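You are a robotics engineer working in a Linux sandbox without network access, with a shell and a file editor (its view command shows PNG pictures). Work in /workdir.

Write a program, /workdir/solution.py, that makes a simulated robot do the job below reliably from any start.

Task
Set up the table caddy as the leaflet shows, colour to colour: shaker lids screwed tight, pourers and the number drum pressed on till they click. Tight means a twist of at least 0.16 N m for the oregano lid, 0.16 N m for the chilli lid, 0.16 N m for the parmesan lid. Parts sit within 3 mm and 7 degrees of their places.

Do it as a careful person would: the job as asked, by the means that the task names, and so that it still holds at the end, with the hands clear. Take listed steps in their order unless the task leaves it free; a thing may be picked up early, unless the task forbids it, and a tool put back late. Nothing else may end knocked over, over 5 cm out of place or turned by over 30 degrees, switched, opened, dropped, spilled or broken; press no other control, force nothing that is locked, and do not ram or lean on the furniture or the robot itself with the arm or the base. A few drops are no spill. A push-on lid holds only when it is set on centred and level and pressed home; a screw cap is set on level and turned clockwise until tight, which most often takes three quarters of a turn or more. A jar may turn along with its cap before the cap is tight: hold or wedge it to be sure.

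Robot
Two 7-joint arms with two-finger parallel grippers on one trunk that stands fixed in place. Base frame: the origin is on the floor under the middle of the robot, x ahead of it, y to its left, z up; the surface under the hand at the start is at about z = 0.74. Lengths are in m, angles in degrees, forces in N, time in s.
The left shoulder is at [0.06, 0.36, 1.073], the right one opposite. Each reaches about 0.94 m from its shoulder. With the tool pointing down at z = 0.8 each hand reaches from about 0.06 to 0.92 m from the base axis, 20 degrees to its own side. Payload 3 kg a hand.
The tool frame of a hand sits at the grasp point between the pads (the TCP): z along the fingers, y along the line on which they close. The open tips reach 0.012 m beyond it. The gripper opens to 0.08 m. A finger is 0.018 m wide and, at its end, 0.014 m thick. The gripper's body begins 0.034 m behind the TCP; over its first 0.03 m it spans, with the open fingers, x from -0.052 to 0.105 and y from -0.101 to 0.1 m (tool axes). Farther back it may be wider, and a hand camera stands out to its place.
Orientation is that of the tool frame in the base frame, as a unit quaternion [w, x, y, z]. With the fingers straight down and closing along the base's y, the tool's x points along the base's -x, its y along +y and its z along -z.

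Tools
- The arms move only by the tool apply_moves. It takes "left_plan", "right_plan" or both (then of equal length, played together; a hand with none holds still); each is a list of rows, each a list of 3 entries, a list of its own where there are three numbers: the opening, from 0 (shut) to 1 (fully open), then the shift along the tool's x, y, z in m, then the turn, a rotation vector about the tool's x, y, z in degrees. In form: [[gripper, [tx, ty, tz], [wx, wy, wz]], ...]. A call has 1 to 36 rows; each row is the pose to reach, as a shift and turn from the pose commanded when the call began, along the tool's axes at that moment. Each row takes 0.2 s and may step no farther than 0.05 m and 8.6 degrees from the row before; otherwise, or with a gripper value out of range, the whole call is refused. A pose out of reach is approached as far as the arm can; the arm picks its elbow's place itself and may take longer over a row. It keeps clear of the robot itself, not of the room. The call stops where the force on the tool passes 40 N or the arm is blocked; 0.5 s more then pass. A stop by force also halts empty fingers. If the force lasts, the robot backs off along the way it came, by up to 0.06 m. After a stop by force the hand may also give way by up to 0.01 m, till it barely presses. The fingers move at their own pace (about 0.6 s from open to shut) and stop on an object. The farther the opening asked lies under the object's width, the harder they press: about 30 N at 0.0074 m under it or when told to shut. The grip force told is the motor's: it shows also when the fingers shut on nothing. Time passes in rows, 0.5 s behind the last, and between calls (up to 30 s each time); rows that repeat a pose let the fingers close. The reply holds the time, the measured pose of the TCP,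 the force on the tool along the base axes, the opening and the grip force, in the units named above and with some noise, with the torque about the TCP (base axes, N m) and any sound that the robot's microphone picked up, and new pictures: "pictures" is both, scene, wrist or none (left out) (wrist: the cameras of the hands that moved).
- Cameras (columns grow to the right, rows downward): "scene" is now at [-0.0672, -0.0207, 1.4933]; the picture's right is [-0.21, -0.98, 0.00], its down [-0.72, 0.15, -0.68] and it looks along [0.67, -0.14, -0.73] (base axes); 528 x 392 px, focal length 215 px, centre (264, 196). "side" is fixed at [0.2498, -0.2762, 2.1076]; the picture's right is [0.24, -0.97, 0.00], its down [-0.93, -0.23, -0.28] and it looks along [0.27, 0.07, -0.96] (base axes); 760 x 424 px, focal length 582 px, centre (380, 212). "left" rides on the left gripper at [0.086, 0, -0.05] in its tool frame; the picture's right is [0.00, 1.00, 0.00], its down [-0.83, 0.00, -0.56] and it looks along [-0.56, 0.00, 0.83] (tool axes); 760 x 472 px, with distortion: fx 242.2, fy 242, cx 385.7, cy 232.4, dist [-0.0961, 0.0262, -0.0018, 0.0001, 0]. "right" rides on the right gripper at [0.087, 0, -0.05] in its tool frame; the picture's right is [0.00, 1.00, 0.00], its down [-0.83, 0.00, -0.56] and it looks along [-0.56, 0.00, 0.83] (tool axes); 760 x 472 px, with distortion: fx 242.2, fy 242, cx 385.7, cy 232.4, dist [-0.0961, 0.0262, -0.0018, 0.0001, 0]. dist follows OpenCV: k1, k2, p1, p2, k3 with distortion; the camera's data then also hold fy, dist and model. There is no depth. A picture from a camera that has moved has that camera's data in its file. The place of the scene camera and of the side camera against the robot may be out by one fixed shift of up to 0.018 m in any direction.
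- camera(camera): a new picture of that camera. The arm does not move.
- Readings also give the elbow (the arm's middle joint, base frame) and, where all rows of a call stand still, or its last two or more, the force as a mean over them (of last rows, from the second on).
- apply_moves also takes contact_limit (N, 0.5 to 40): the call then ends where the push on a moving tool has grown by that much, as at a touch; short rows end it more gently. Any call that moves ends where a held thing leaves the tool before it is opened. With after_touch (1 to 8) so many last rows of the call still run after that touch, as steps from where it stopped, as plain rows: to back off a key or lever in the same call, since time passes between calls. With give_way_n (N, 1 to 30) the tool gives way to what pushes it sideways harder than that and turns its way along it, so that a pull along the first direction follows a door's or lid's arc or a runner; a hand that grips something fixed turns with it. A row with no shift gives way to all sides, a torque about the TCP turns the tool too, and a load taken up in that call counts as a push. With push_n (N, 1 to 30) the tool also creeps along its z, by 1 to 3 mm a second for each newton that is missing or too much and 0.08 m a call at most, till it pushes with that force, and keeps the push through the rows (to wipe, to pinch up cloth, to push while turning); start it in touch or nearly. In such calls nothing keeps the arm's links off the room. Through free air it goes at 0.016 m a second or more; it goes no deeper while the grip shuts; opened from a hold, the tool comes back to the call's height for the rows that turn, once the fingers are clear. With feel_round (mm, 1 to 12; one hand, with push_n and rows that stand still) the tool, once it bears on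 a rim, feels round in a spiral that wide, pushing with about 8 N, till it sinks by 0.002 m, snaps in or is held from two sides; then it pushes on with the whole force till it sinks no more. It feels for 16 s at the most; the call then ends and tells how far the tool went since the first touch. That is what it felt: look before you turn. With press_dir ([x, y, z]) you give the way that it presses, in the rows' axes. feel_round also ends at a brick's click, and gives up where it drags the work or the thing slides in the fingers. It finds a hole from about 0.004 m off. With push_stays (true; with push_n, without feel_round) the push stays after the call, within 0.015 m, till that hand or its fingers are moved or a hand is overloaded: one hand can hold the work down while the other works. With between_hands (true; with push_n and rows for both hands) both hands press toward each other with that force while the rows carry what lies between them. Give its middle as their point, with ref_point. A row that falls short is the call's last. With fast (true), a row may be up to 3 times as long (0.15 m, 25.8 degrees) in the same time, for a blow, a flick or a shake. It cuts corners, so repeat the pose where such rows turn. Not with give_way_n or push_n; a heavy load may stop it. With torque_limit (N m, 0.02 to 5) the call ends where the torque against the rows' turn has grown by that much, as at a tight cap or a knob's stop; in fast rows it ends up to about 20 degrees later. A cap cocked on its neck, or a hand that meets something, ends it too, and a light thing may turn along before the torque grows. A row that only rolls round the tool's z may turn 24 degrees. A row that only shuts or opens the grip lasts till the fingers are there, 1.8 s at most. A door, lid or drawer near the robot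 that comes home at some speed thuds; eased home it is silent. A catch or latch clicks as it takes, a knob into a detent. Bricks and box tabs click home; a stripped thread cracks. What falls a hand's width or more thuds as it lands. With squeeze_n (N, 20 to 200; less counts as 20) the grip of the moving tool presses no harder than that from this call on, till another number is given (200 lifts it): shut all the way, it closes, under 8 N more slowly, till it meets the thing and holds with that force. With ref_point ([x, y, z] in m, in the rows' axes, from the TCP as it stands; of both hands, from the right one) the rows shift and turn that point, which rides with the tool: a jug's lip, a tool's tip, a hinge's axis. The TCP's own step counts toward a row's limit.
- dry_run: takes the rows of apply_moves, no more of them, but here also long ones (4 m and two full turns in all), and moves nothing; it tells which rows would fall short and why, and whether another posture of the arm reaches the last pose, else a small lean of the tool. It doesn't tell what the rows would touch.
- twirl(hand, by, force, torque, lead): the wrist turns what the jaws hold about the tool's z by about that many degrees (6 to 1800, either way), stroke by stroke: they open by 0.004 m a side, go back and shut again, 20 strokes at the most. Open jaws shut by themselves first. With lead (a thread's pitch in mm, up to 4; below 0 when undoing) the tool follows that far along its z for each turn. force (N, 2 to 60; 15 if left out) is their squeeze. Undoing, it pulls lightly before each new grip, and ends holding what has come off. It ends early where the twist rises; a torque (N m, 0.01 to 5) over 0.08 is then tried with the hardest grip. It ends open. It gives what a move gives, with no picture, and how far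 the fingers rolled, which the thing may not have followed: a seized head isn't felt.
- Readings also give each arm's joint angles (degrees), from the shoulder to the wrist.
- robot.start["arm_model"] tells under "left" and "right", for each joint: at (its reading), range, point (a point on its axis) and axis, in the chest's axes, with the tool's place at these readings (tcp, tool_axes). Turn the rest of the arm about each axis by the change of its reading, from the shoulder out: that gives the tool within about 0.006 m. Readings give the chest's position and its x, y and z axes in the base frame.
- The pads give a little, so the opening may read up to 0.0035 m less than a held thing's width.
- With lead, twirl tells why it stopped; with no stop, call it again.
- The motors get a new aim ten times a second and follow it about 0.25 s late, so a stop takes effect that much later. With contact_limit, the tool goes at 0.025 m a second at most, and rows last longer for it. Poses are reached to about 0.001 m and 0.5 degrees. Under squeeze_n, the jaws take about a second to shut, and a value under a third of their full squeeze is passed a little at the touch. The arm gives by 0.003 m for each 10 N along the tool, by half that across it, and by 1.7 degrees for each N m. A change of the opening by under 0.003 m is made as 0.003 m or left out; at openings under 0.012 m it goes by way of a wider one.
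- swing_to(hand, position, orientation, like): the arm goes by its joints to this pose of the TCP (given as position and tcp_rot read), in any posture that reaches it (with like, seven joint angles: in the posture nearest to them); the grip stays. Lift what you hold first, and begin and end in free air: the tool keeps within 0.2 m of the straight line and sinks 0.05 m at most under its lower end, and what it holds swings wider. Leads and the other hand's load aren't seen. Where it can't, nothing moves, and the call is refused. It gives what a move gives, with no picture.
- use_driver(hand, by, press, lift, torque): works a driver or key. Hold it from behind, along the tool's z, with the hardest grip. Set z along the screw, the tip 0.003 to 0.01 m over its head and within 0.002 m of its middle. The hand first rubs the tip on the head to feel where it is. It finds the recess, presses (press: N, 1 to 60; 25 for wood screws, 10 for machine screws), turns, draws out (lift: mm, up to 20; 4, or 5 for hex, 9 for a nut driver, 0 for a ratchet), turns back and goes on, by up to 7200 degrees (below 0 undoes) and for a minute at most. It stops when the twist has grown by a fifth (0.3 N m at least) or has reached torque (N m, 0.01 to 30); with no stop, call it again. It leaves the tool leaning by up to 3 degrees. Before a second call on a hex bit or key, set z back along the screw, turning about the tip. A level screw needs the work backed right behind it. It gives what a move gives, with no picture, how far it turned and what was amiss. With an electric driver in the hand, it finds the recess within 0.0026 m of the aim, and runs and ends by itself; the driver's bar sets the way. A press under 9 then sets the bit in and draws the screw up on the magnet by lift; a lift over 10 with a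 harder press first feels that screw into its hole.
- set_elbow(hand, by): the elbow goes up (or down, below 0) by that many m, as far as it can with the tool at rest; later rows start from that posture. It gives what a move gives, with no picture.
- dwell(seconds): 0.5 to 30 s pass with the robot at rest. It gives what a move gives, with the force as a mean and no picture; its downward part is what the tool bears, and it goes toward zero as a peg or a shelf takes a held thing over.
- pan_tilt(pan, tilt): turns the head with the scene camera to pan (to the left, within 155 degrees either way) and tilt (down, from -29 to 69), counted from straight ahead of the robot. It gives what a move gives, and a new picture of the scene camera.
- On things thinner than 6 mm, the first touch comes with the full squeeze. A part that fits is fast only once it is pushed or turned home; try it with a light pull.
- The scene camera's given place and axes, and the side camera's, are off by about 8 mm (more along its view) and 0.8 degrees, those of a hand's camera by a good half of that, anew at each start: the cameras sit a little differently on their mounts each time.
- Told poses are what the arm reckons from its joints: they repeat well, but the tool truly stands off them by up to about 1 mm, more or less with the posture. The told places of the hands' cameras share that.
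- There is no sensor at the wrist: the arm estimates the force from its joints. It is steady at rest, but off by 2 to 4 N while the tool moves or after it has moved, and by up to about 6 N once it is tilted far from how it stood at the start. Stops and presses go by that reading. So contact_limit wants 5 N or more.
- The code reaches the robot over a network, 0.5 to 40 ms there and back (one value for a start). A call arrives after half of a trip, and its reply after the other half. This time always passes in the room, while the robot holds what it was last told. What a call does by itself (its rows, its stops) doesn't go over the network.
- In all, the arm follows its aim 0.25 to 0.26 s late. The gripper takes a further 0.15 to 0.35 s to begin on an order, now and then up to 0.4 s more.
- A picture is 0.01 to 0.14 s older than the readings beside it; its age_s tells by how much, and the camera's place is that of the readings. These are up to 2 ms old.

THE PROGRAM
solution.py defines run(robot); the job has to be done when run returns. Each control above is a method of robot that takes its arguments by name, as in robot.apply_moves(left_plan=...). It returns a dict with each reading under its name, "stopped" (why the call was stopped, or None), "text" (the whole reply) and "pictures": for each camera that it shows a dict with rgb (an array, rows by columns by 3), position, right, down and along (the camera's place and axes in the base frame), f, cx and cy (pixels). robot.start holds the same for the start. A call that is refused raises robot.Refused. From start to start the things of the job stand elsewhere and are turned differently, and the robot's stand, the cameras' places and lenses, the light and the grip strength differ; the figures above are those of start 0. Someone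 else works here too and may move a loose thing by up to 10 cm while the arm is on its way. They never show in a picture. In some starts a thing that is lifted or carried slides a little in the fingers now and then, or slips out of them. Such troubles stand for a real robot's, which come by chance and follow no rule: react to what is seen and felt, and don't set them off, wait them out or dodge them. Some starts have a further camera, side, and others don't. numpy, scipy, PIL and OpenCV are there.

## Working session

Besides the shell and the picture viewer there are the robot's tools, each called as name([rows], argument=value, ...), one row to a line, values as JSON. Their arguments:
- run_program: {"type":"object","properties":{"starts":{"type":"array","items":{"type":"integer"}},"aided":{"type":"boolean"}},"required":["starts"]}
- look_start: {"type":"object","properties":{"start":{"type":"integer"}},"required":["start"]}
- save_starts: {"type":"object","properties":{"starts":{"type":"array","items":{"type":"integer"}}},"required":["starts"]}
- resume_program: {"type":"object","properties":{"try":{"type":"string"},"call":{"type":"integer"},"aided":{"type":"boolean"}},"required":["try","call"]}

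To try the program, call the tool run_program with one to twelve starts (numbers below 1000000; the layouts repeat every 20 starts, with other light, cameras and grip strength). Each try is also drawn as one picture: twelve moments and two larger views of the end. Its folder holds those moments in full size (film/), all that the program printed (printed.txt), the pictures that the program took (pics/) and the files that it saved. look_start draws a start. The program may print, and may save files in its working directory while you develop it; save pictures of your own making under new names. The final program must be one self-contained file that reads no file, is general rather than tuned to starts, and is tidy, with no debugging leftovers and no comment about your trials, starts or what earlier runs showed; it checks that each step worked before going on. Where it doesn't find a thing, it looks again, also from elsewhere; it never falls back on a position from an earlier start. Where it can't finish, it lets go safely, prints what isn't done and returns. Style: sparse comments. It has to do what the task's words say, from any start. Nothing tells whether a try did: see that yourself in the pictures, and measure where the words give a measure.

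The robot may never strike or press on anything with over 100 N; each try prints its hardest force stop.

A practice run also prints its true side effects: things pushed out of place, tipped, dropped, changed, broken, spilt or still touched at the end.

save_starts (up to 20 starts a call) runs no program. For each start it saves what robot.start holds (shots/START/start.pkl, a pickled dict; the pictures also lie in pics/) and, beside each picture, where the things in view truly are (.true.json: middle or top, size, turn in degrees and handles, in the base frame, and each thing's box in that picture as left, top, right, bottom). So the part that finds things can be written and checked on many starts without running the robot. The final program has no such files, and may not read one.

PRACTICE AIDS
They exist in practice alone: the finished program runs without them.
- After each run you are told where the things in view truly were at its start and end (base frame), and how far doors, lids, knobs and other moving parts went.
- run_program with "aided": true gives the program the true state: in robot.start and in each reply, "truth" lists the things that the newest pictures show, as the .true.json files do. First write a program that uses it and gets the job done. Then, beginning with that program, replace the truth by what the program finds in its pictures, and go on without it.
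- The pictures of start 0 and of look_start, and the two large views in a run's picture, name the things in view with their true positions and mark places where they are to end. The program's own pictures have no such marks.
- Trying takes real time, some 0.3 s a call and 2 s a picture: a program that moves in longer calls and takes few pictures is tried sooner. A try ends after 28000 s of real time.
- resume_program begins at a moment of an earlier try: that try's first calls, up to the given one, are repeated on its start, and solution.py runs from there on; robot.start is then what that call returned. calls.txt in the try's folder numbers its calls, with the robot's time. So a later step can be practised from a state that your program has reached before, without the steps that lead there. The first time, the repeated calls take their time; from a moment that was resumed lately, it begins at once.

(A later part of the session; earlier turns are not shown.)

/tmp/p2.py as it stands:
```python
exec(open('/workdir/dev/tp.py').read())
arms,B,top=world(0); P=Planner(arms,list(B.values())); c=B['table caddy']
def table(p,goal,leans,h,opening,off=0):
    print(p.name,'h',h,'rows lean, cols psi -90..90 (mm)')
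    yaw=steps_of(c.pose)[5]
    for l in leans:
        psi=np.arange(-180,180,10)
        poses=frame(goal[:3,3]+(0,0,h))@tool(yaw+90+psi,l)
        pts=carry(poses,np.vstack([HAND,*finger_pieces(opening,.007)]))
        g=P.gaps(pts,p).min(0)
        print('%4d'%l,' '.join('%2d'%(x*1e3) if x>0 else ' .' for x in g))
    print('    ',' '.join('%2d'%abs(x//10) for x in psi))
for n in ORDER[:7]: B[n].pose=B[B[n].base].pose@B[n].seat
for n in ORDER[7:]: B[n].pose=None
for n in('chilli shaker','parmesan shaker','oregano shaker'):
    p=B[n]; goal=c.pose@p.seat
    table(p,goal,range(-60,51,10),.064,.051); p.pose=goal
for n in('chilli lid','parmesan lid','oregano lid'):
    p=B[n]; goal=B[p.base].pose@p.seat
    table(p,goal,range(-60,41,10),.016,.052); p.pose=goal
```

run_program(starts=[100,101,102,103,104,105,106,107,108,109,110,111])

```text
start 100: the program ran to its end; ended at 699 s after 487 calls; force stops 0; side effects: none; picture: runs/030_start100/film.png
truly, at the start (base frame, m): table caddy middle [0.584, -0.182, 0.753], turned -99.0 degrees; oil cruet middle [0.568, 0.109, 0.805], turned 157.0 degrees; vinegar cruet middle [0.794, -0.301, 0.805], turned -23.0 degrees; oregano shaker middle [0.685, 0.039, 0.778], turned -34.0 degrees; chilli shaker middle [0.765, 0.007, 0.778], turned 69.0 degrees; parmesan shaker middle [0.434, 0.059, 0.778], turned -84.0 degrees; toothpick dispenser middle [0.749, -0.122, 0.776], turned -136.0 degrees; napkin bundle middle [0.456, -0.531, 0.782], turned -94.0 degrees; number post middle [0.437, -0.089, 0.75], turned 86.0 degrees; oil pourer middle [0.681, 0.172, 0.755], turned 168.0 degrees; vinegar pourer middle [0.389, -0.374, 0.755], turned -28.0 degrees; oregano lid middle [0.565, -0.465, 0.748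], turned 34.0 degrees; chilli lid middle [0.811, -0.468, 0.748], turned -29.0 degrees; parmesan lid middle [0.427, -0.21, 0.748], turned -134.0 degrees; number drum middle [0.441, 0.19, 0.76], turned 125.0 degrees; leaflet middle [0.935, -0.03, 0.873], turned -85.0 degrees
truly, at the end (base frame, m): table caddy middle [0.586, -0.184, 0.753], turned -99.0 degrees; oil cruet middle [0.65, -0.094, 0.813], turned 139.0 degrees; vinegar cruet middle [0.62, -0.288, 0.813], turned -22.0 degrees; oregano shaker middle [0.553, -0.079, 0.786], turned -92.0 degrees; chilli shaker middle [0.545, -0.144, 0.786], turned -44.0 degrees; parmesan shaker middle [0.535, -0.209, 0.786], turned -172.0 degrees; toothpick dispenser middle [0.524, -0.274, 0.784], turned 126.0 degrees; napkin bundle middle [0.641, -0.193, 0.79], turned -99.0 degrees; number post middle [0.592, -0.185, 0.819], turned -9.0 degrees; oil pourer middle [0.65, -0.094, 0.891], turned -39.0 degrees; vinegar pourer middle [0.62, -0.288, 0.891], turned -89.0 degrees; oregano lid middle [0.553, -0.079, 0.821], turned -164.0 degrees; chilli lid middle [0.545, -0.144, 0.821], turned 129.0 degrees; parmesan lid middle [0.535, -0.209, 0.821], turned 48.0 degrees; number drum middle [0.592, -0.185, 0.898], turned 86.0 degrees
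The caddy is set up.

start 101: the program ran to its end; ended at 733 s after 517 calls; force stops 0; side effects: none; picture: runs/030_start101/film.png
truly, at the start (base frame, m): table caddy middle [0.691, -0.016, 0.753], turned -94.0 degrees; oil cruet middle [0.76, 0.252, 0.805], turned -129.0 degrees; vinegar cruet middle [0.593, -0.23, 0.805], turned 88.0 degrees; oregano shaker middle [0.646, 0.226, 0.778], turned 115.0 degrees; chilli shaker middle [0.549, 0.158, 0.778], turned 154.0 degrees; parmesan shaker middle [0.434, 0.033, 0.778], turned 175.0 degrees; toothpick dispenser middle [0.72, -0.414, 0.776], turned -97.0 degrees; napkin bundle middle [0.736, -0.317, 0.782], turned -87.0 degrees; number post middle [0.527, -0.089, 0.75], turned 78.0 degrees; oil pourer middle [0.731, 0.351, 0.755], turned 144.0 degrees; vinegar pourer middle [0.639, -0.331, 0.755], turned -83.0 degrees; oregano lid middle [0.437, -0.116, 0.748], turned -113.0 degrees; chilli lid middle [0.671, -0.49, 0.748], turned -98.0 degrees; parmesan lid middle [0.476, -0.222, 0.748], turned 132.0 degrees; number drum middle [0.466, 0.297, 0.76], turned 61.0 degrees
truly, at the end (base frame, m): table caddy middle [0.694, -0.016, 0.753], turned -95.0 degrees; oil cruet middle [0.75, 0.078, 0.813], turned -143.0 degrees; vinegar cruet middle [0.734, -0.118, 0.813], turned 103.0 degrees; oregano shaker middle [0.653, 0.085, 0.786], turned 38.0 degrees; chilli shaker middle [0.648, 0.021, 0.786], turned 95.0 degrees; parmesan shaker middle [0.644, -0.045, 0.786], turned 22.0 degrees; toothpick dispenser middle [0.638, -0.11, 0.784], turned -71.0 degrees; napkin bundle middle [0.749, -0.021, 0.79], turned -95.0 degrees; number post middle [0.7, -0.016, 0.819], turned -4.0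 degrees; oil pourer middle [0.75, 0.078, 0.891], turned 96.0 degrees; vinegar pourer middle [0.734, -0.118, 0.891], turned -85.0 degrees; oregano lid middle [0.653, 0.085, 0.821], turned 20.0 degrees; chilli lid middle [0.648, 0.021, 0.821], turned 26.0 degrees; parmesan lid middle [0.644, -0.045, 0.821], turned -86.0 degrees; number drum middle [0.7, -0.016, 0.898], turned 26.0 degrees
The caddy is set up.

start 102: the program ran to its end; ended at 18 s after 12 calls; force stops 0; side effects: none; picture: runs/030_start102/film.png
truly, at the start (base frame, m): table caddy middle [0.596, -0.037, 0.753], turned 111.0 degrees; oil cruet middle [0.791, 0.073, 0.805], turned -140.0 degrees; vinegar cruet middle [0.46, -0.314, 0.805], turned -82.0 degrees; oregano shaker middle [0.48, 0.235, 0.778], turned 19.0 degrees; chilli shaker middle [0.563, 0.248, 0.778], turned 159.0 degrees; parmesan shaker middle [0.366, -0.037, 0.778], turned 132.0 degrees; toothpick dispenser middle [0.604, -0.246, 0.776], turned 169.0 degrees; napkin bundle middle [0.628, -0.38, 0.782], turned -91.0 degrees; number post middle [0.428, 0.022, 0.75], turned 95.0 degrees; oil pourer middle [0.71, 0.298, 0.755], turned 130.0 degrees; vinegar pourer middle [0.721, -0.369, 0.755], turned 3.0 degrees; oregano lid middle [0.674, -0.28, 0.748], turned -71.0 degrees; chilli lid middle [0.534, -0.381, 0.748], turned -142.0 degrees; parmesan lid middle [0.421, -0.133, 0.748], turned 27.0 degrees; number drum middle [0.443, 0.365, 0.76], turned 67.0 degrees; leaflet middle [0.953, -0.063, 0.873], turned -94.0 degrees
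truly, at the end (base frame, m): table caddy middle [0.596, -0.037, 0.753], turned 111.0 degrees; oil cruet middle [0.791, 0.073, 0.805], turned -140.0 degrees; vinegar cruet middle [0.46, -0.314, 0.805], turned -82.0 degrees; oregano shaker middle [0.48, 0.235, 0.778], turned 19.0 degrees; chilli shaker middle [0.563, 0.248, 0.778], turned 159.0 degrees; parmesan shaker middle [0.366, -0.037, 0.778], turned 132.0 degrees; toothpick dispenser middle [0.604, -0.246, 0.776], turned 169.0 degrees; napkin bundle middle [0.628, -0.38, 0.782], turned -91.0 degrees; number post middle [0.428, 0.022, 0.75], turned 95.0 degrees; oil pourer middle [0.71, 0.298, 0.755], turned 130.0 degrees; vinegar pourer middle [0.721, -0.369, 0.755], turned 3.0 degrees; oregano lid middle [0.674, -0.28, 0.748], turned -71.0 degrees; chilli lid middle [0.534, -0.381, 0.748], turned -142.0 degrees; parmesan lid middle [0.421, -0.133, 0.748], turned 27.0 degrees; number drum middle [0.443, 0.365, 0.76], turned 67.0 degrees
Stopped: the caddy can't be found
Not done: oil cruet, vinegar cruet, oil pourer, vinegar pourer, napkin bundle, number post, number drum, chilli shaker, parmesan shaker, oregano shaker, chilli lid, parmesan lid, oregano lid, toothpick dispenser

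start 103: the program ran to its end; ended at 708 s after 489 calls; force stops 0; side effects: none; picture: runs/030_start103/film.png
truly, at the start (base frame, m): table caddy middle [0.694, 0.0, 0.753], turned -87.0 degrees; oil cruet middle [0.84, 0.263, 0.805], turned -175.0 degrees; vinegar cruet middle [0.845, -0.048, 0.805], turned 82.0 degrees; oregano shaker middle [0.905, 0.171, 0.778], turned 34.0 degrees; chilli shaker middle [0.564, 0.338, 0.778], turned -138.0 degrees; parmesan shaker middle [0.547, 0.126, 0.778], turned -172.0 degrees; toothpick dispenser middle [0.561, -0.051, 0.776], turned -52.0 degrees; napkin bundle middle [0.864, -0.451, 0.782], turned 151.0 degrees; number post middle [0.489, -0.072, 0.75], turned 85.0 degrees; oil pourer middle [0.545, 0.197, 0.755], turned 141.0 degrees; vinegar pourer middle [0.714, -0.322, 0.755], turned 123.0 degrees; oregano lid middle [0.523, -0.432, 0.748], turned -170.0 degrees; chilli lid middle [0.662, -0.197, 0.748], turned 127.0 degrees; parmesan lid middle [0.747, -0.232, 0.748], turned -22.0 degrees; number drum middle [0.664, 0.186, 0.76], turned 140.0 degrees
truly, at the end (base frame, m): table caddy middle [0.697, 0.001, 0.753], turned -87.0 degrees; oil cruet middle [0.741, 0.1, 0.813], turned 166.0 degrees; vinegar cruet middle [0.751, -0.095, 0.813], turned 81.0 degrees; oregano shaker middle [0.644, 0.096, 0.786], turned -39.0 degrees; chilli shaker middle [0.647, 0.032, 0.786], turned 107.0 degrees; parmesan shaker middle [0.65, -0.034, 0.786], turned 104.0 degrees; toothpick dispenser middle [0.653, -0.1, 0.784], turned -59.0 degrees; napkin bundle middle [0.754, 0.004, 0.79], turned 93.0 degrees; number post middle [0.703, 0.001, 0.819], turned 3.0 degrees; oil pourer middle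 [0.741, 0.1, 0.891], turned -107.0 degrees; vinegar pourer middle [0.751, -0.095, 0.891], turned -77.0 degrees; oregano lid middle [0.644, 0.096, 0.821], turned -13.0 degrees; chilli lid middle [0.647, 0.032, 0.821], turned -138.0 degrees; parmesan lid middle [0.65, -0.034, 0.821], turned 105.0 degrees; number drum middle [0.703, 0.001, 0.898], turned 123.0 degrees
The caddy is set up.

start 104: the program ran to its end; ended at 745 s after 515 calls; force stops 0; side effects: none; picture: runs/030_start104/film.png
truly, at the start (base frame, m): table caddy middle [0.589, -0.005, 0.753], turned 93.0 degrees; oil cruet middle [0.585, 0.243, 0.805], turned -132.0 degrees; vinegar cruet middle [0.458, -0.401, 0.805], turned 163.0 degrees; oregano shaker middle [0.406, 0.064, 0.778], turned -74.0 degrees; chilli shaker middle [0.392, 0.138, 0.778], turned 161.0 degrees; parmesan shaker middle [0.397, 0.212, 0.778], turned -14.0 degrees; toothpick dispenser middle [0.701, -0.332, 0.776], turned 164.0 degrees; napkin bundle middle [0.527, -0.504, 0.782], turned -22.0 degrees; number post middle [0.358, -0.068, 0.75], turned 106.0 degrees; oil pourer middle [0.496, 0.19, 0.755], turned 60.0 degrees; vinegar pourer middle [0.574, -0.352, 0.755], turned -41.0 degrees; oregano lid middle [0.371, -0.224, 0.748], turned -71.0 degrees; chilli lid middle [0.456, -0.277, 0.748], turned -35.0 degrees; parmesan lid middle [0.371, -0.348, 0.748], turned -2.0 degrees; number drum middle [0.296, 0.209, 0.76], turned -32.0 degrees; leaflet middle [0.85, -0.075, 0.873], turned -82.0 degrees
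truly, at the end (base frame, m): table caddy middle [0.593, -0.004, 0.753], turned 93.0 degrees; oil cruet middle [0.55, -0.105, 0.813], turned -162.0 degrees; vinegar cruet middle [0.54, 0.091, 0.813], turned 176.0 degrees; oregano shaker middle [0.645, -0.099, 0.786], turned -100.0 degrees; chilli shaker middle [0.642, -0.034, 0.786], turned 124.0 degrees; parmesan shaker middle [0.64, 0.031, 0.786], turned -13.0 degrees; toothpick dispenser middle [0.637, 0.097, 0.784], turned -143.0 degrees; napkin bundle middle [0.537, -0.006, 0.79], turned 93.0 degrees; number post middle [0.587, -0.004, 0.819], turned -177.0 degrees; oil pourer middle [0.55, -0.105, 0.891], turned 83.0 degrees; vinegar pourer middle [0.54, 0.091, 0.891], turned -46.0 degrees; oregano lid middle [0.645, -0.099, 0.821], turned 73.0 degrees; chilli lid middle [0.642, -0.034, 0.821], turned 92.0 degrees; parmesan lid middle [0.64, 0.031, 0.821], turned 158.0 degrees; number drum middle [0.587, -0.004, 0.898], turned -70.0 degrees
oil cruet: the left arm was held up: stopped in row 3 (left hand): the held thing left the tool; the commanded pose is now the measured one
The caddy is set up.

start 105: the program ran to its end; ended at 734 s after 517 calls; force stops 0; side effects: none; picture: runs/030_start105/film.png
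truly, at the start (base frame, m): table caddy middle [0.6, -0.1, 0.753], turned -90.0 degrees; oil cruet middle [0.411, 0.092, 0.805], turned 127.0 degrees; vinegar cruet middle [0.738, -0.119, 0.805], turned 178.0 degrees; oregano shaker middle [0.608, 0.201, 0.778], turned -86.0 degrees; chilli shaker middle [0.69, 0.121, 0.778], turned -55.0 degrees; parmesan shaker middle [0.479, 0.237, 0.778], turned -146.0 degrees; toothpick dispenser middle [0.445, -0.213, 0.776], turned -156.0 degrees; napkin bundle middle [0.564, -0.374, 0.782], turned 123.0 degrees; number post middle [0.469, -0.068, 0.75], turned 99.0 degrees; oil pourer middle [0.612, 0.096, 0.755], turned 50.0 degrees; vinegar pourer middle [0.464, -0.396, 0.755], turned 157.0 degrees; oregano lid middle [0.727, -0.378, 0.748], turned -16.0 degrees; chilli lid middle [0.828, -0.453, 0.748], turned 55.0 degrees; parmesan lid middle [0.73, -0.302, 0.748], turned 13.0 degrees; number drum middle [0.407, -0.021, 0.76], turned 101.0 degrees; leaflet middle [0.915, -0.187, 0.873], turned -92.0 degrees
truly, at the end (base frame, m): table caddy middle [0.602, -0.101, 0.753], turned -90.0 degrees; oil cruet middle [0.651, -0.003, 0.813], turned 107.0 degrees; vinegar cruet middle [0.651, -0.2, 0.813], turned 168.0 degrees; oregano shaker middle [0.553, -0.002, 0.786], turned -150.0 degrees; chilli shaker middle [0.555, -0.068, 0.786], turned -152.0 degrees; parmesan shaker middle [0.555, -0.133, 0.786], turned 124.0 degrees; toothpick dispenser middle [0.554, -0.199, 0.784], turned 155.0 degrees; napkin bundle middle [0.659, -0.101, 0.79], turned 90.0 degrees; number post middle [0.608, -0.101, 0.819], turned 0.0 degrees; oil pourer middle [0.651, -0.003, 0.891], turned 70.0 degrees; vinegar pourer middle [0.651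, -0.2, 0.891], turned 70.0 degrees; oregano lid middle [0.553, -0.002, 0.821], turned 119.0 degrees; chilli lid middle [0.555, -0.068, 0.821], turned 98.0 degrees; parmesan lid middle [0.555, -0.133, 0.821], turned 123.0 degrees; number drum middle [0.608, -0.101, 0.898], turned 82.0 degrees
The caddy is set up.

start 106: the program ran to its end; ended at 701 s after 510 calls; force stops 0; side effects: none; picture: runs/030_start106/film.png
truly, at the start (base frame, m): table caddy middle [0.577, -0.11, 0.753], turned -96.0 degrees; oil cruet middle [0.665, 0.246, 0.805], turned -68.0 degrees; vinegar cruet middle [0.516, -0.439, 0.805], turned -122.0 degrees; oregano shaker middle [0.494, 0.096, 0.778], turned 163.0 degrees; chilli shaker middle [0.478, 0.234, 0.778], turned 81.0 degrees; parmesan shaker middle [0.399, 0.161, 0.778], turned 26.0 degrees; toothpick dispenser middle [0.628, -0.337, 0.776], turned -148.0 degrees; napkin bundle middle [0.702, -0.388, 0.782], turned 104.0 degrees; number post middle [0.405, -0.068, 0.75], turned 87.0 degrees; oil pourer middle [0.644, 0.083, 0.755], turned 122.0 degrees; vinegar pourer middle [0.457, -0.355, 0.755], turned -76.0 degrees; oregano lid middle [0.379, -0.332, 0.748], turned -31.0 degrees; chilli lid middle [0.404, -0.455, 0.748], turned 65.0 degrees; parmesan lid middle [0.336, -0.186, 0.748], turned 92.0 degrees; number drum middle [0.409, -0.221, 0.76], turned 160.0 degrees; leaflet middle [0.878, 0.019, 0.873], turned -95.0 degrees
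truly, at the end (base frame, m): table caddy middle [0.579, -0.109, 0.753], turned -96.0 degrees; oil cruet middle [0.638, -0.017, 0.813], turned -85.0 degrees; vinegar cruet middle [0.618, -0.212, 0.813], turned -98.0 degrees; oregano shaker middle [0.542, -0.005, 0.786], turned 76.0 degrees; chilli shaker middle [0.535, -0.07, 0.786], turned 99.0 degrees; parmesan shaker middle [0.529, -0.137, 0.786], turned -90.0 degrees; toothpick dispenser middle [0.522, -0.201, 0.784], turned -144.0 degrees; napkin bundle middle [0.635, -0.114, 0.79], turned 84.0 degrees; number post middle [0.586, -0.11, 0.819], turned -6.0 degrees; oil pourer middle [0.638, -0.017, 0.891], turned -46.0 degrees; vinegar pourer middle [0.618, -0.212, 0.891], turned -105.0 degrees; oregano lid middle [0.542, -0.005, 0.821], turned 112.0 degrees; chilli lid middle [0.535, -0.07, 0.821], turned 2.0 degrees; parmesan lid middle [0.529, -0.137, 0.821], turned 18.0 degrees; number drum middle [0.586, -0.11, 0.898], turned 174.0 degrees
The caddy is set up.

start 107: the program ran to its end; ended at 659 s after 474 calls; force stops 0; side effects: none; picture: runs/030_start107/film.png
truly, at the start (base frame, m): table caddy middle [0.666, -0.04, 0.753], turned -90.0 degrees; oil cruet middle [0.671, 0.193, 0.805], turned 138.0 degrees; vinegar cruet middle [0.819, -0.145, 0.805], turned -149.0 degrees; oregano shaker middle [0.783, 0.349, 0.778], turned -129.0 degrees; chilli shaker middle [0.584, 0.231, 0.778], turned 132.0 degrees; parmesan shaker middle [0.572, 0.142, 0.778], turned 19.0 degrees; toothpick dispenser middle [0.525, -0.195, 0.776], turned 87.0 degrees; napkin bundle middle [0.782, -0.284, 0.782], turned -49.0 degrees; number post middle [0.535, -0.025, 0.75], turned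 107.0 degrees; oil pourer middle [0.641, 0.356, 0.755], turned 89.0 degrees; vinegar pourer middle [0.476, -0.264, 0.755], turned 103.0 degrees; oregano lid middle [0.585, -0.401, 0.748], turned 13.0 degrees; chilli lid middle [0.413, 0.024, 0.748], turned 95.0 degrees; parmesan lid middle [0.682, -0.263, 0.748], turned 175.0 degrees; number drum middle [0.485, 0.253, 0.76], turned -16.0 degrees
truly, at the end (base frame, m): table caddy middle [0.668, -0.04, 0.753], turned -90.0 degrees; oil cruet middle [0.717, 0.058, 0.813], turned 138.0 degrees; vinegar cruet middle [0.717, -0.138, 0.813], turned -149.0 degrees; oregano shaker middle [0.62, 0.059, 0.786], turned 157.0 degrees; chilli shaker middle [0.621, -0.007, 0.786], turned 72.0 degrees; parmesan shaker middle [0.621, -0.073, 0.786], turned -75.0 degrees; toothpick dispenser middle [0.621, -0.138, 0.784], turned 97.0 degrees; napkin bundle middle [0.723, -0.04, 0.79], turned -89.0 degrees; number post middle [0.674, -0.04, 0.819], turned 0.0 degrees; oil pourer middle [0.717, 0.058, 0.891], turned 91.0 degrees; vinegar pourer middle [0.717, -0.138, 0.891], turned -100.0 degrees; oregano lid middle [0.62, 0.059, 0.821], turned 178.0 degrees; chilli lid middle [0.621, -0.007, 0.821], turned -65.0 degrees; parmesan lid middle [0.621, -0.073, 0.821], turned -71.0 degrees; number drum middle [0.674, -0.04, 0.898], turned -45.0 degrees
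The caddy is set up.

start 108: the program ran to its end; ended at 740 s after 526 calls; force stops 0; side effects: none; picture: runs/030_start108/film.png
truly, at the start (base frame, m): table caddy middle [0.55, -0.05, 0.753], turned -90.0 degrees; oil cruet middle [0.575, 0.179, 0.805], turned -174.0 degrees; vinegar cruet middle [0.694, 0.019, 0.805], turned -126.0 degrees; oregano shaker middle [0.334, 0.264, 0.778], turned 30.0 degrees; chilli shaker middle [0.667, 0.267, 0.778], turned -26.0 degrees; parmesan shaker middle [0.413, -0.221, 0.778], turned 51.0 degrees; toothpick dispenser middle [0.599, -0.4, 0.776], turned -131.0 degrees; napkin bundle middle [0.492, -0.312, 0.782], turned -166.0 degrees; number post middle [0.396, -0.004, 0.75], turned 83.0 degrees; oil pourer middle [0.453, 0.136, 0.755], turned -147.0 degrees; vinegar pourer middle [0.533, -0.228, 0.755], turned 172.0 degrees; oregano lid middle [0.332, -0.34, 0.748], turned 170.0 degrees; chilli lid middle [0.344, -0.129, 0.748], turned -123.0 degrees; parmesan lid middle [0.687, -0.141, 0.748], turned -133.0 degrees; number drum middle [0.586, 0.263, 0.76], turned 68.0 degrees; leaflet middle [0.881, -0.049, 0.873], turned -83.0 degrees
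truly, at the end (base frame, m): table caddy middle [0.552, -0.052, 0.753], turned -90.0 degrees; oil cruet middle [0.601, 0.046, 0.813], turned 177.0 degrees; vinegar cruet middle [0.6, -0.15, 0.813], turned -136.0 degrees; oregano shaker middle [0.503, 0.047, 0.786], turned -109.0 degrees; chilli shaker middle [0.504, -0.018, 0.786], turned -95.0 degrees; parmesan shaker middle [0.505, -0.085, 0.786], turned 11.0 degrees; toothpick dispenser middle [0.504, -0.15, 0.784], turned -102.0 degrees; napkin bundle middle [0.608, -0.052, 0.79], turned -90.0 degrees; number post middle [0.558, -0.052, 0.819], turned 0.0 degrees; oil pourer middle [0.601, 0.046, 0.891], turned -129.0 degrees; vinegar pourer middle [0.6, -0.15, 0.891], turned 49.0 degrees; oregano lid middle [0.503, 0.047, 0.821], turned -19.0 degrees; chilli lid middle [0.504, -0.018, 0.821], turned 48.0 degrees; parmesan lid middle [0.505, -0.085, 0.821], turned -113.0 degrees; number drum middle [0.558, -0.052, 0.898], turned 38.0 degrees
The caddy is set up.

start 109: the program ran to its end; ended at 746 s after 528 calls; force stops 0; side effects: none; picture: runs/030_start109/film.png
truly, at the start (base frame, m): table caddy middle [0.674, 0.044, 0.753], turned -178.0 degrees; oil cruet middle [0.729, 0.208, 0.805], turned 73.0 degrees; vinegar cruet middle [0.819, -0.145, 0.805], turned -151.0 degrees; oregano shaker middle [0.466, -0.054, 0.778], turned -110.0 degrees; chilli shaker middle [0.677, 0.442, 0.778], turned -51.0 degrees; parmesan shaker middle [0.562, 0.295, 0.778], turned 33.0 degrees; toothpick dispenser middle [0.736, -0.152, 0.776], turned -113.0 degrees; napkin bundle middle [0.681, -0.135, 0.782], turned -87.0 degrees; number post middle [0.465, 0.097, 0.75], turned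 74.0 degrees; oil pourer middle [0.484, 0.236, 0.755], turned -114.0 degrees; vinegar pourer middle [0.504, -0.224, 0.755], turned 119.0 degrees; oregano lid middle [0.458, -0.142, 0.748], turned 68.0 degrees; chilli lid middle [0.733, -0.233, 0.748], turned -18.0 degrees; parmesan lid middle [0.659, -0.233, 0.748], turned -180.0 degrees; number drum middle [0.445, 0.339, 0.76], turned 41.0 degrees
truly, at the end (base frame, m): table caddy middle [0.679, 0.042, 0.753], turned -178.0 degrees; oil cruet middle [0.78, -0.002, 0.813], turned 75.0 degrees; vinegar cruet middle [0.584, -0.008, 0.813], turned -140.0 degrees; oregano shaker middle [0.776, 0.094, 0.786], turned -147.0 degrees; chilli shaker middle [0.711, 0.092, 0.786], turned -117.0 degrees; parmesan shaker middle [0.646, 0.09, 0.786], turned -14.0 degrees; toothpick dispenser middle [0.579, 0.088, 0.784], turned -91.0 degrees; napkin bundle middle [0.681, -0.014, 0.79], turned 2.0 degrees; number post middle [0.68, 0.036, 0.819], turned -88.0 degrees; oil pourer middle [0.78, -0.002, 0.891], turned 92.0 degrees; vinegar pourer middle [0.584, -0.008, 0.891], turned -58.0 degrees; oregano lid middle [0.776, 0.094, 0.821], turned -96.0 degrees; chilli lid middle [0.711, 0.092, 0.821], turned -104.0 degrees; parmesan lid middle [0.646, 0.09, 0.821], turned -107.0 degrees; number drum middle [0.68, 0.036, 0.898], turned 34.0 degrees
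oregano shaker: it slipped
The caddy is set up.

start 110: the program ran to its end; ended at 767 s after 546 calls; force stops 1, the hardest at 40 N; side effects: none; picture: runs/030_start110/film.png
truly, at the start (base frame, m): table caddy middle [0.661, 0.035, 0.753], turned -107.0 degrees; oil cruet middle [0.804, 0.417, 0.805], turned 160.0 degrees; vinegar cruet middle [0.746, -0.203, 0.805], turned 148.0 degrees; oregano shaker middle [0.458, -0.091, 0.778], turned -115.0 degrees; chilli shaker middle [0.585, 0.295, 0.778], turned -44.0 degrees; parmesan shaker middle [0.743, 0.239, 0.778], turned 98.0 degrees; toothpick dispenser middle [0.73, -0.326, 0.776], turned 108.0 degrees; napkin bundle middle [0.622, -0.208, 0.782], turned 82.0 degrees; number post middle [0.497, 0.154, 0.75], turned 74.0 degrees; oil pourer middle [0.666, 0.401, 0.755], turned -96.0 degrees; vinegar pourer middle [0.559, -0.315, 0.755], turned -46.0 degrees; oregano lid middle [0.482, -0.243, 0.748], turned -168.0 degrees; chilli lid middle [0.369, -0.195, 0.748], turned 11.0 degrees; parmesan lid middle [0.41, 0.18, 0.748], turned 44.0 degrees; number drum middle [0.502, 0.341, 0.76], turned -130.0 degrees
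truly, at the end (base frame, m): table caddy middle [0.664, 0.036, 0.753], turned -107.0 degrees; oil cruet middle [0.74, 0.116, 0.813], turned 133.0 degrees; vinegar cruet middle [0.681, -0.072, 0.813], turned 161.0 degrees; oregano shaker middle [0.647, 0.145, 0.786], turned -168.0 degrees; chilli shaker middle [0.627, 0.083, 0.786], turned -61.0 degrees; parmesan shaker middle [0.608, 0.02, 0.786], turned 70.0 degrees; toothpick dispenser middle [0.588, -0.043, 0.784], turned 140.0 degrees; napkin bundle middle [0.717, 0.02, 0.79], turned 73.0 degrees; number post middle [0.67, 0.034, 0.819], turned -17.0 degrees; oil pourer middle [0.74, 0.116, 0.891], turned 64.0 degrees; vinegar pourer middle [0.681, -0.072, 0.891], turned -57.0 degrees; oregano lid middle [0.647, 0.145, 0.821], turned -30.0 degrees; chilli lid middle [0.627, 0.083, 0.821], turned -159.0 degrees; parmesan lid middle [0.608, 0.02, 0.821], turned 107.0 degrees; number drum middle [0.67, 0.034, 0.898], turned -157.0 degrees
napkin bundle: the right arm was held up: stopped in row 4 (right hand): the held thing left the tool; the commanded pose is now the measured one
chilli shaker: the left arm was held up: stopped in row 4 (left hand): the held thing left the tool; the commanded pose is now the measured one
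The caddy is set up.

start 111: the program ran to its end; ended at 808 s after 565 calls; force stops 0; side effects: none; picture: runs/030_start111/film.png
truly, at the start (base frame, m): table caddy middle [0.701, 0.047, 0.753], turned 85.0 degrees; oil cruet middle [0.863, 0.11, 0.805], turned 59.0 degrees; vinegar cruet middle [0.715, -0.28, 0.805], turned 161.0 degrees; oregano shaker middle [0.647, 0.388, 0.778], turned 109.0 degrees; chilli shaker middle [0.464, 0.305, 0.778], turned 123.0 degrees; parmesan shaker middle [0.779, 0.402, 0.778], turned 175.0 degrees; toothpick dispenser middle [0.569, -0.107, 0.776], turned -79.0 degrees; napkin bundle middle [0.577, -0.207, 0.782], turned 71.0 degrees; number post middle [0.506, 0.105, 0.75], turned 71.0 degrees; oil pourer middle [0.673, 0.255, 0.755], turned 79.0 degrees; vinegar pourer middle [0.527, -0.345, 0.755], turned 124.0 degrees; oregano lid middle [0.858, -0.062, 0.748], turned 168.0 degrees; chilli lid middle [0.763, -0.156, 0.748], turned 125.0 degrees; parmesan lid middle [0.508, -0.024, 0.748], turned 140.0 degrees; number drum middle [0.562, 0.3, 0.76], turned 66.0 degrees
truly, at the end (base frame, m): table caddy middle [0.661, 0.048, 0.753], turned 74.0 degrees; oil cruet middle [0.587, -0.032, 0.813], turned 43.0 degrees; vinegar cruet middle [0.642, 0.156, 0.813], turned -165.0 degrees; oregano shaker middle [0.679, -0.058, 0.786], turned 29.0 degrees; chilli shaker middle [0.697, 0.004, 0.786], turned 92.0 degrees; parmesan shaker middle [0.716, 0.067, 0.786], turned 104.0 degrees; toothpick dispenser middle [0.734, 0.13, 0.784], turned 95.0 degrees; napkin bundle middle [0.606, 0.064, 0.79], turned 73.0 degrees; number post middle [0.655, 0.05, 0.819], turned 74.0 degrees; oil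 pourer middle [0.587, -0.032, 0.891], turned -146.0 degrees; vinegar pourer middle [0.642, 0.156, 0.891], turned -65.0 degrees; oregano lid middle [0.679, -0.058, 0.821], turned 37.0 degrees; chilli lid middle [0.697, 0.004, 0.821], turned -67.0 degrees; parmesan lid middle [0.716, 0.067, 0.821], turned 170.0 degrees; number drum middle [0.655, 0.05, 0.898], turned 51.0 degrees
The caddy is set up.
```

```bash
cd /workdir && ls runs/030_start102 runs/030_start102/pics && cat runs/030_start102/printed.txt && cat runs/030_start102/calls.txt && wc -l src/*.py
```

```text
runs/030_start102:
calls.txt
film
film.png
pics
printed.txt
solution.py

runs/030_start102/pics:
000_left.json
000_left.png
000_right.json
000_right.png
000_scene.json
000_scene.png
000_side.json
000_side.png
003_right.json
003_right.png
006_right.json
006_right.png
008_right.json
008_right.png
011_right.json
011_right.png
013_right.json
013_right.png
Stopped: the caddy can't be found
Not done: oil cruet, vinegar cruet, oil pourer, vinegar pourer, napkin bundle, number post, number drum, chilli shaker, parmesan shaker, oregano shaker, chilli lid, parmesan lid, oregano lid, toothpick dispenser
1 2.3 s swing_to
2 4.2 s swing_to
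3 4.2 s camera
4 6.5 s swing_to
5 6.5 s camera
6 9.3 s swing_to
7 9.3 s camera
8 12.6 s swing_to
9 12.6 s camera
10 15.1 s swing_to
11 15.1 s camera
12 18.5 s swing_to
  394 src/p1.py
  302 src/p2.py
  530 src/p3.py
  670 src/p4.py
 1896 total
```

```bash
cd /workdir && cat src/p2.py
```

```text
# ---------------------------------------------------------------- vision

GRID, EDGE_WEIGHT = 0.005, 0.15
SWELL = 0.6  # by how many pixels blur and shading may make a whole outline look wider or narrower
TABLE_COLOUR = np.array([0.87, 1, 1.11])
HUES = {  # hue, how far it may be off, least saturation
    "red": (2, 12, 0.3), "wood": (28, 11, 0.25), "yellow": (50, 9, 0.35),
    "green": (135, 35, 0.18), "blue": (219, 14, 0.33), "purple": (292, 28, 0.25),
    "olive": (80, 22, 0.04), "rust": (11, 11, 0.12), "cream": (51, 11, 0.06),
}
TINTS = [*HUES, "white", "table", "filled", "light"]


def classify(rgb, balance):
    """How well each colour fits each tint, from 0 to 1."""
    even = (rgb * balance + 4).astype(np.float32)
    hue, colourful, _ = np.moveaxis(cv2.cvtColor(even.reshape(1, -1, 3), cv2.COLOR_RGB2HSV).reshape(even.shape), -1, 0)
    fit = {}
    for name, (middle, width, least) in HUES.items():
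        off_hue = abs((hue - middle + 180) % 360 - 180)
        fit[name] = ramp(off_hue, width * 1.3, width * 0.7) * ramp(colourful, least, least + 0.15)
    cool = np.log(even[..., 2] / even[..., 0])
    level = ramp(abs(np.log(even[..., 1] ** 2 / even[..., 0] / even[..., 2]) - 0.03), 0.2, 0.1)
    burnt = ramp(rgb.max(-1), 244, 252) * ramp(colourful, 0.35, 0.25)
    table = ramp(cool, 0.09, 0.19) * ramp(cool, 0.5, 0.4) * level
    white = ramp(cool, 0.19, 0.09) * ramp(cool, -0.4, -0.25) * level
    fit["table"] = np.maximum(table, 0.6 * burnt)
    fit["white"] = white * (1 - burnt) + np.minimum(white + 0.1, 0.5) * burnt
    fit["filled"] = (1 - table) * (1 - 0.5 * burnt)
    fit["light"] = np.log(even[..., 0]) / np.log(300)
    return np.stack([fit[name] for name in TINTS])


class Camera:
    """A wrist camera: its lens, its mount on the hand and its colour cast."""

    def __init__(self, picture, hand):
        self.focal = np.array([picture["f"], picture.get("fy", picture["f"])], np.float32)
        self.middle = np.array([picture["cx"], picture["cy"]], np.float32)
        self.bend = np.array(picture.get("dist", np.zeros(5)), np.float32)
        self.mount = inverse(hand) @ self.told(picture)
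        self.told_mount = self.mount.copy()
        self.balance = self.palette = None

    @staticmethod
    def told(picture):
        return frame_along(picture["position"], [picture["right"], picture["down"], picture["along"]])

    def pixels(self, local):
        depth = np.maximum(local[..., 2], 0.1 * abs(local[..., :2]).max(-1) + 1e-6)
        x, y = local[..., 0] / depth, local[..., 1] / depth
        k1, k2, p1, p2, k3 = self.bend
        r = np.minimum(x * x + y * y, 6)
        gain = 1 + r * (k1 + r * (k2 + r * k3))
        bent = [x * gain + 2 * p1 * x * y + p2 * (r + 2 * x * x), y * gain + p1 * (r + 2 * y * y) + 2 * p2 * x * y]
        return np.stack(bent, -1) * self.focal + self.middle

    def balance_on_table(self, views):
        grid = np.stack(np.meshgrid(np.arange(0.45, 0.8, 0.005), np.arange(-0.45, 0.4, 0.005), [TABLE]), -1)
        colours = []
        for view in views:
            row, column, inside = view.lookup(grid.reshape(-1, 3))
            colours.append(view.rgb[row[inside], column[inside]])
        colours = np.vstack(colours).astype(float)
        colours = colours[(colours.max(1) < 245) & (colours[:, 1] > 60) & (colours[:, 2] > 0.9 * colours[:, 0])]
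        self.balance = TABLE_COLOUR / np.median(colours / colours[:, 1:2], 0)
        cube = np.stack(np.meshgrid(*[np.arange(64) * 4 + 1.5] * 3, indexing="ij"), -1).reshape(-1, 3)
        self.palette = (255 * classify(cube, self.balance)).astype(np.uint8)


class View:
    """One wrist picture, with the pose and the opening of the hand that took it."""

    def __init__(self, camera, picture, position, opening):
        self.camera, self.opening, self.rgb = camera, opening, np.ascontiguousarray(picture["rgb"])
        self.hand = camera.told(picture) @ inverse(camera.told_mount)
        self.hand[:3, 3] = position
        coarse = (cv2.GaussianBlur(self.rgb, (3, 3), 0.7) >> 2).astype(np.int32)
        self.shades = coarse[..., 0] << 12 | coarse[..., 1] << 6 | coarse[..., 2]
        self.clear = np.ones(self.shades.shape, np.uint8)
        self.hide([])

    @property
    def pose(self):
        return self.hand @ self.camera.mount

    def project(self, points):
        return self.camera.pixels(carry(inverse(self.pose).astype(points.dtype), points))

    def lookup(self, points):
        """Row and column of each point, and whether it is in plain sight."""
        pixels = np.rint(self.project(points)).astype(np.int32)
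        row, column = (np.clip(pixels[..., 1 - k], 0, self.shades.shape[k] - 1) for k in (0, 1))
        return row, column, (row == pixels[..., 1]) & (column == pixels[..., 0]) & (self.clear[row, column] > 0)

    def tint(self, points, tints):
        row, column, seen = self.lookup(points)
        return self.camera.palette[tints, self.shades[row, column]] / np.float32(255), seen

    def hide(self, bodies):
        """Masks out the hand and the given bodies."""
        self.clear[:] = 0
        self.clear[4:-4, 4:-4] = 1
        front = PALM[0][PALM[0][:, 2] > -0.035]
        strips = [front[abs(front[:, 1] - y) < 0.03] for y in np.arange(-0.08, 0.09, 0.04)]
        pieces = finger_pieces(self.opening, 0.01) + [np.vstack([strip, strip * (1, 1, 2)]) for strip in strips]
        outlines = [self.project(carry(self.hand, piece)) for piece in pieces]
        for body in bodies:
            local = carry(inverse(self.pose) @ body.pose, body.corners)
            if local[:, 2].max() > 0.02:
                outlines.append(self.camera.pixels(local[local[:, 2] > 0]))
        for outline in outlines:
            hull = cv2.convexHull(np.rint(outline).astype(np.int32))
            cv2.fillConvexPoly(self.clear, hull, 0)
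            cv2.polylines(self.clear, [hull], True, 0, 5)


class Matcher:
    """Rates poses of a body by how well the pictures show its tints there."""

    def __init__(self, body, views, rest=None):
        marks = body.marks() + ([body.surround(rest)] if rest is not None else [])
        self.body, self.views = body, views
        self.tints = np.concatenate([[TINTS.index(tint)] * len(points) for tint, points, _ in marks])
        self.points, self.normals = (np.vstack([mark[k] for mark in marks]).astype(np.float32) for k in (1, 2))
        groups = (self.tints[:, None] == np.unique(self.tints)).astype(np.float32)
        self.groups = groups / groups.sum(0)

    def rate(self, poses):
        """Scores from 0 to 1."""
        poses = poses.astype(np.float32)
        points = carry(poses, self.points)
        normals = self.normals @ np.swapaxes(poses[:, :3, :3], 1, 2)
        agree = shown = 0
        for view in self.views:
            ray = view.pose[:3, 3].astype(np.float32) - points
            distance = np.sqrt((ray * ray).sum(-1))
            value, seen = view.tint(points, self.tints)
            facing = np.maximum((ray * normals).sum(-1) / distance - 0.1, 0)
            weight = seen * facing * np.minimum(0.3 / distance, 1.5) ** 2
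            agree, shown = agree + (weight * value) @ self.groups, shown + weight @ self.groups
        fits = (agree + 0.4 * 0.015) / (shown + 0.015)
        return np.exp(np.log(fits + 0.01).mean(1))

    def search(self, pose, shifts, turn, heading=0, rounds=4, count=200):
        """Cross-entropy search over shifts along and across a heading, and over turns about the vertical."""
        pivot = frame(carry(pose, self.body.heart)[0], (0, 0, heading))
        middle, spread = np.zeros(6), np.array([*shifts, 0, 0, 0, turn])
        for _ in range(rounds):
            tries = np.vstack([middle, middle + spread * RANDOM.standard_normal((count, 6))])
            poses = pivot @ frame(tries[:, :3], tries[:, 3:]) @ inverse(pivot) @ pose
            scores = self.rate(poses)
            best = np.argsort(-scores)[:count // 12]
            middle, spread = tries[best[0]], 0.2 * spread + 0.7 * tries[best].std(0)
        return poses[best[0]]

    def settle(self, pose):
        """Fits a resting pose to the edges. The score then counts both tints and edges."""
        turning = 4 if self.body.turns or tilt_of(pose) > 45 else 0
        pivot = frame(carry(pose, self.body.heart)[0])
        fit = align(self.body, pose, self.views, (0.004, 0.004, 0, 0, 0, turning), pivot, reaches=(6, 3))
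        return np.sqrt(self.rate(fit.pose[None])[0] * (fit.close + 2) / (fit.traced + 10)), fit.pose


def plane(height, centre=(0.58, -0.05), reach=(0.4, 0.75)):
    xs, ys = (np.arange(c - r, c + r, GRID) for c, r in zip(centre, reach))
    return np.stack(np.meshgrid(xs, ys, [height], indexing="ij"), -1)[:, :, 0].astype(np.float32)


def evidence(views, grid, tint):
    """How strongly the views agree on the tint at each point of the grid."""
    agree = shown = 0
    for view in views:
        value, seen = view.tint(grid, TINTS.index(tint))
        weight = seen / ((grid - view.pose[:3, 3]) ** 2).sum(-1)
        agree, shown = agree + weight * value, shown + weight
    return agree / (shown + 2)


def table_top(views):
    """The outline of the table top."""
    grid = plane(TABLE)
    bare = (gaussian_filter(evidence(views, grid, "table"), 2) > 0.5).astype(np.uint8)
    _, labels, stats, _ = cv2.connectedComponentsWithStats(bare)
    return cv2.convexHull(grid[labels == 1 + stats[1:, cv2.CC_STAT_AREA].argmax()][:, :2].copy())


def inside(outline, spot):
    return cv2.pointPolygonTest(outline, (float(spot[0]), float(spot[1])), True)


def find(body, views, others, tilt, table, **area):
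    """The score of the best pose of the body at rest on the table, and that pose."""
    for view in views:
        view.hide(others)
    rest, lying = body.stance(tilt), tilt % 180 > 0
    grid = plane(carry(rest, body.heart)[0, 2], **area)
    on_top = np.zeros(grid.shape[:2], np.uint8)
    cv2.fillConvexPoly(on_top, np.rint((table[:, 0, ::-1] - grid[0, 0, 1::-1]) / GRID).astype(np.int32), 1)
    strength = gaussian_filter(on_top * evidence(views, grid, body.key.side), max(2, body.radius / 0.01))
    peaks = np.argwhere((strength == maximum_filter(strength, 7)) & (strength > 0.05))
    spots = [grid[i, j] * (1, 1, 0) for i, j in sorted(peaks, key=lambda peak: -strength[tuple(peak)])]
    spots = [spot for spot in spots if all(other.gap(spot + (0, 0, TABLE + 0.008))[0] > 0.005 for other in others)]
    headings = np.arange(0, 180 if body.turns == 2 else 360, 10) if lying or body.turns else np.zeros(1)
    spread = np.array([body.height / 4, 0.005, 0] if lying else [max(0.012, body.radius / 4)] * 2 + [0])
    found = 0, None
    for spot in spots[:8]:
        near = sorted(views, key=lambda view: np.linalg.norm(view.pose[:3, 3] - spot - (0, 0, TABLE))
                      + 0.2 * (not view.lookup(spot[None] + (0, 0, TABLE + 0.03))[2][0]))[:6]
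        matcher = Matcher(body, near, rest)
        shifts = spread * RANDOM.standard_normal((len(headings), 400 // len(headings) + 20, 3))
        poses = frame(spot) @ spin(headings)[:, None] @ frame(shifts) @ rest
        scores = matcher.rate(poses.reshape(-1, 4, 4)).reshape(poses.shape[:2])
        best = scores.max(1)
        tops = np.flatnonzero(best == maximum_filter(best, 9, mode="wrap"))
        for k in sorted(tops, key=lambda k: -best[k])[:3]:
            if best[k] > max(0.25, 0.6 * found[0]):
                start, turn = poses[k, scores[k].argmax()], 5 * (len(headings) > 1)
                score, pose = matcher.settle(matcher.search(start, 0.7 * spread[:2], turn, headings[k], count=120))
                if score > found[0] and inside(table, pose[:2, 3]) > 0:
                    found = score, pose
    return found


def trace(body, pose, view, reach):
    """Finds the body's outline within reach pixels: model points, edge pixels and edge normals."""
    pieces = list(body.outline(carry(inverse(pose), view.pose[:3, 3])[0]))
    tints = np.concatenate([np.full(len(piece[1]), TINTS.index(piece[0])) for piece in pieces])
    points, tangents, outward = (np.vstack([piece[k] for piece in pieces]) for k in (1, 2, 3))
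    pixels, ahead, beyond = (view.project(carry(pose, points + 1e-4 * way)) for way in (0, tangents, outward))
    along = unit(ahead - pixels)
    across = along[:, ::-1] * (1, -1)
    across *= np.sign(((beyond - pixels) * across).sum(1))[:, None]
    seen = view.lookup(carry(pose, points))[2]
    if not seen.any():
        return points[seen], pixels[seen], across[seen], 0
    tints, points, pixels, along, across = (item[seen] for item in (tints, points, pixels, along, across))

    offsets = np.arange(-reach - 4, reach + 4.1, 0.5)
    line = pixels[:, None] + offsets[:, None] * across[:, None]
    colours = sum(cv2.remap(view.rgb, (line + k * along[:, None]).astype(np.float32), None, cv2.INTER_LINEAR,
                            borderMode=cv2.BORDER_REPLICATE).astype(np.float32) for k in (-1, 0, 1)) / 3
    index = np.arange(len(points))
    fall = -gaussian_filter1d(classify(colours, view.camera.balance)[tints, index], 2, axis=1, order=1)
    fall /= np.where(tints == TINTS.index("light"), 0.002, 0.05)[:, None]
    rough = (np.minimum(fall, 3 + fall / 10) * (1 - 0.4 * (offsets / (reach + 4)) ** 2))[:, 8:-8].argmax(1) + 8

    # The colour change itself places the edge more exactly than the tint does.
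    change = colours[index, rough + 5] - colours[index, rough - 5]
    slope = gaussian_filter1d((colours * unit(change)[:, None]).sum(2), 1.6, axis=1, order=1)
    window = rough[:, None] + np.arange(-4, 5)
    peak = window[index, slope[index[:, None], window].argmax(1)]
    left, top, right = (slope[index, peak + k] for k in (-1, 0, 1))
    offset = offsets[peak] + 0.25 * (left - right) / np.minimum(left - 2 * top + right, -1e-6)
    good = (fall[index, rough] > 1) & (top >= np.maximum(left, right)) & (top > 1) & (abs(offset) < reach)
    return points[good], (pixels + offset[:, None] * across)[good], across[good], len(points)


Fit = namedtuple("Fit", "pose traced close share")


def align(body, pose, views, sigma, pivot=None, reaches=(6, 3, 2), mount=None):
    """Fits a pose to the edges in the views. sigma: how far it may be off, along and about pivot's axes.

    With mount, the same six figures for the cameras' places on the hands, which are then corrected too.
    """
    pivot = frame(pose[:3, 3]) if pivot is None else pivot
    mounts = {view.camera: view.camera.mount for view in views if mount}
    sigma = np.array([sigma] + [mount] * len(mounts), float)
    free = np.flatnonzero(sigma)

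    def placed(state):
        steps = np.zeros(sigma.shape)
        steps.flat[free] = state * sigma.flat[free]
        change, *slips = frame(steps[:, :3], steps[:, 3:])
        for (camera, first), slip in zip(mounts.items(), slips):
            camera.mount = first @ slip
        return pivot @ change @ inverse(pivot) @ pose

    def misses(state):
        now = placed(state)
        return np.concatenate([((view.project(carry(now, points)) - pixels) * across).sum(1)
                               for view, (points, pixels, across, _) in zip(views, edges)])

    state = np.zeros(len(free))
    for reach in reaches:
        now = placed(state)
        edges = [trace(body, now, view, reach) for view in views]
        miss = misses(state)
        slopes = np.stack([(misses(state + 1e-3 * way) - miss) / 1e-3 for way in np.eye(len(free))], 1)
        slopes = np.c_[slopes, np.full(len(miss), SWELL)]
        step = np.zeros(len(free) + 1)
        for scale in np.geomspace(reach, max(0.4, reach / 6), 6):
            weight = EDGE_WEIGHT / (1 + ((miss + slopes @ step) / scale) ** 2) ** 2
            normal = slopes.T @ (weight[:, None] * slopes) + np.eye(len(step))
            step = -np.linalg.solve(normal, slopes.T @ (weight * miss) + np.r_[state, 0])
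        state = state + step[:-1]
    close = int((abs(misses(state)) < 1).sum())
    traced = sum(edge[3] for edge in edges)
    return Fit(placed(state), traced, close, close / max(1, traced))
```

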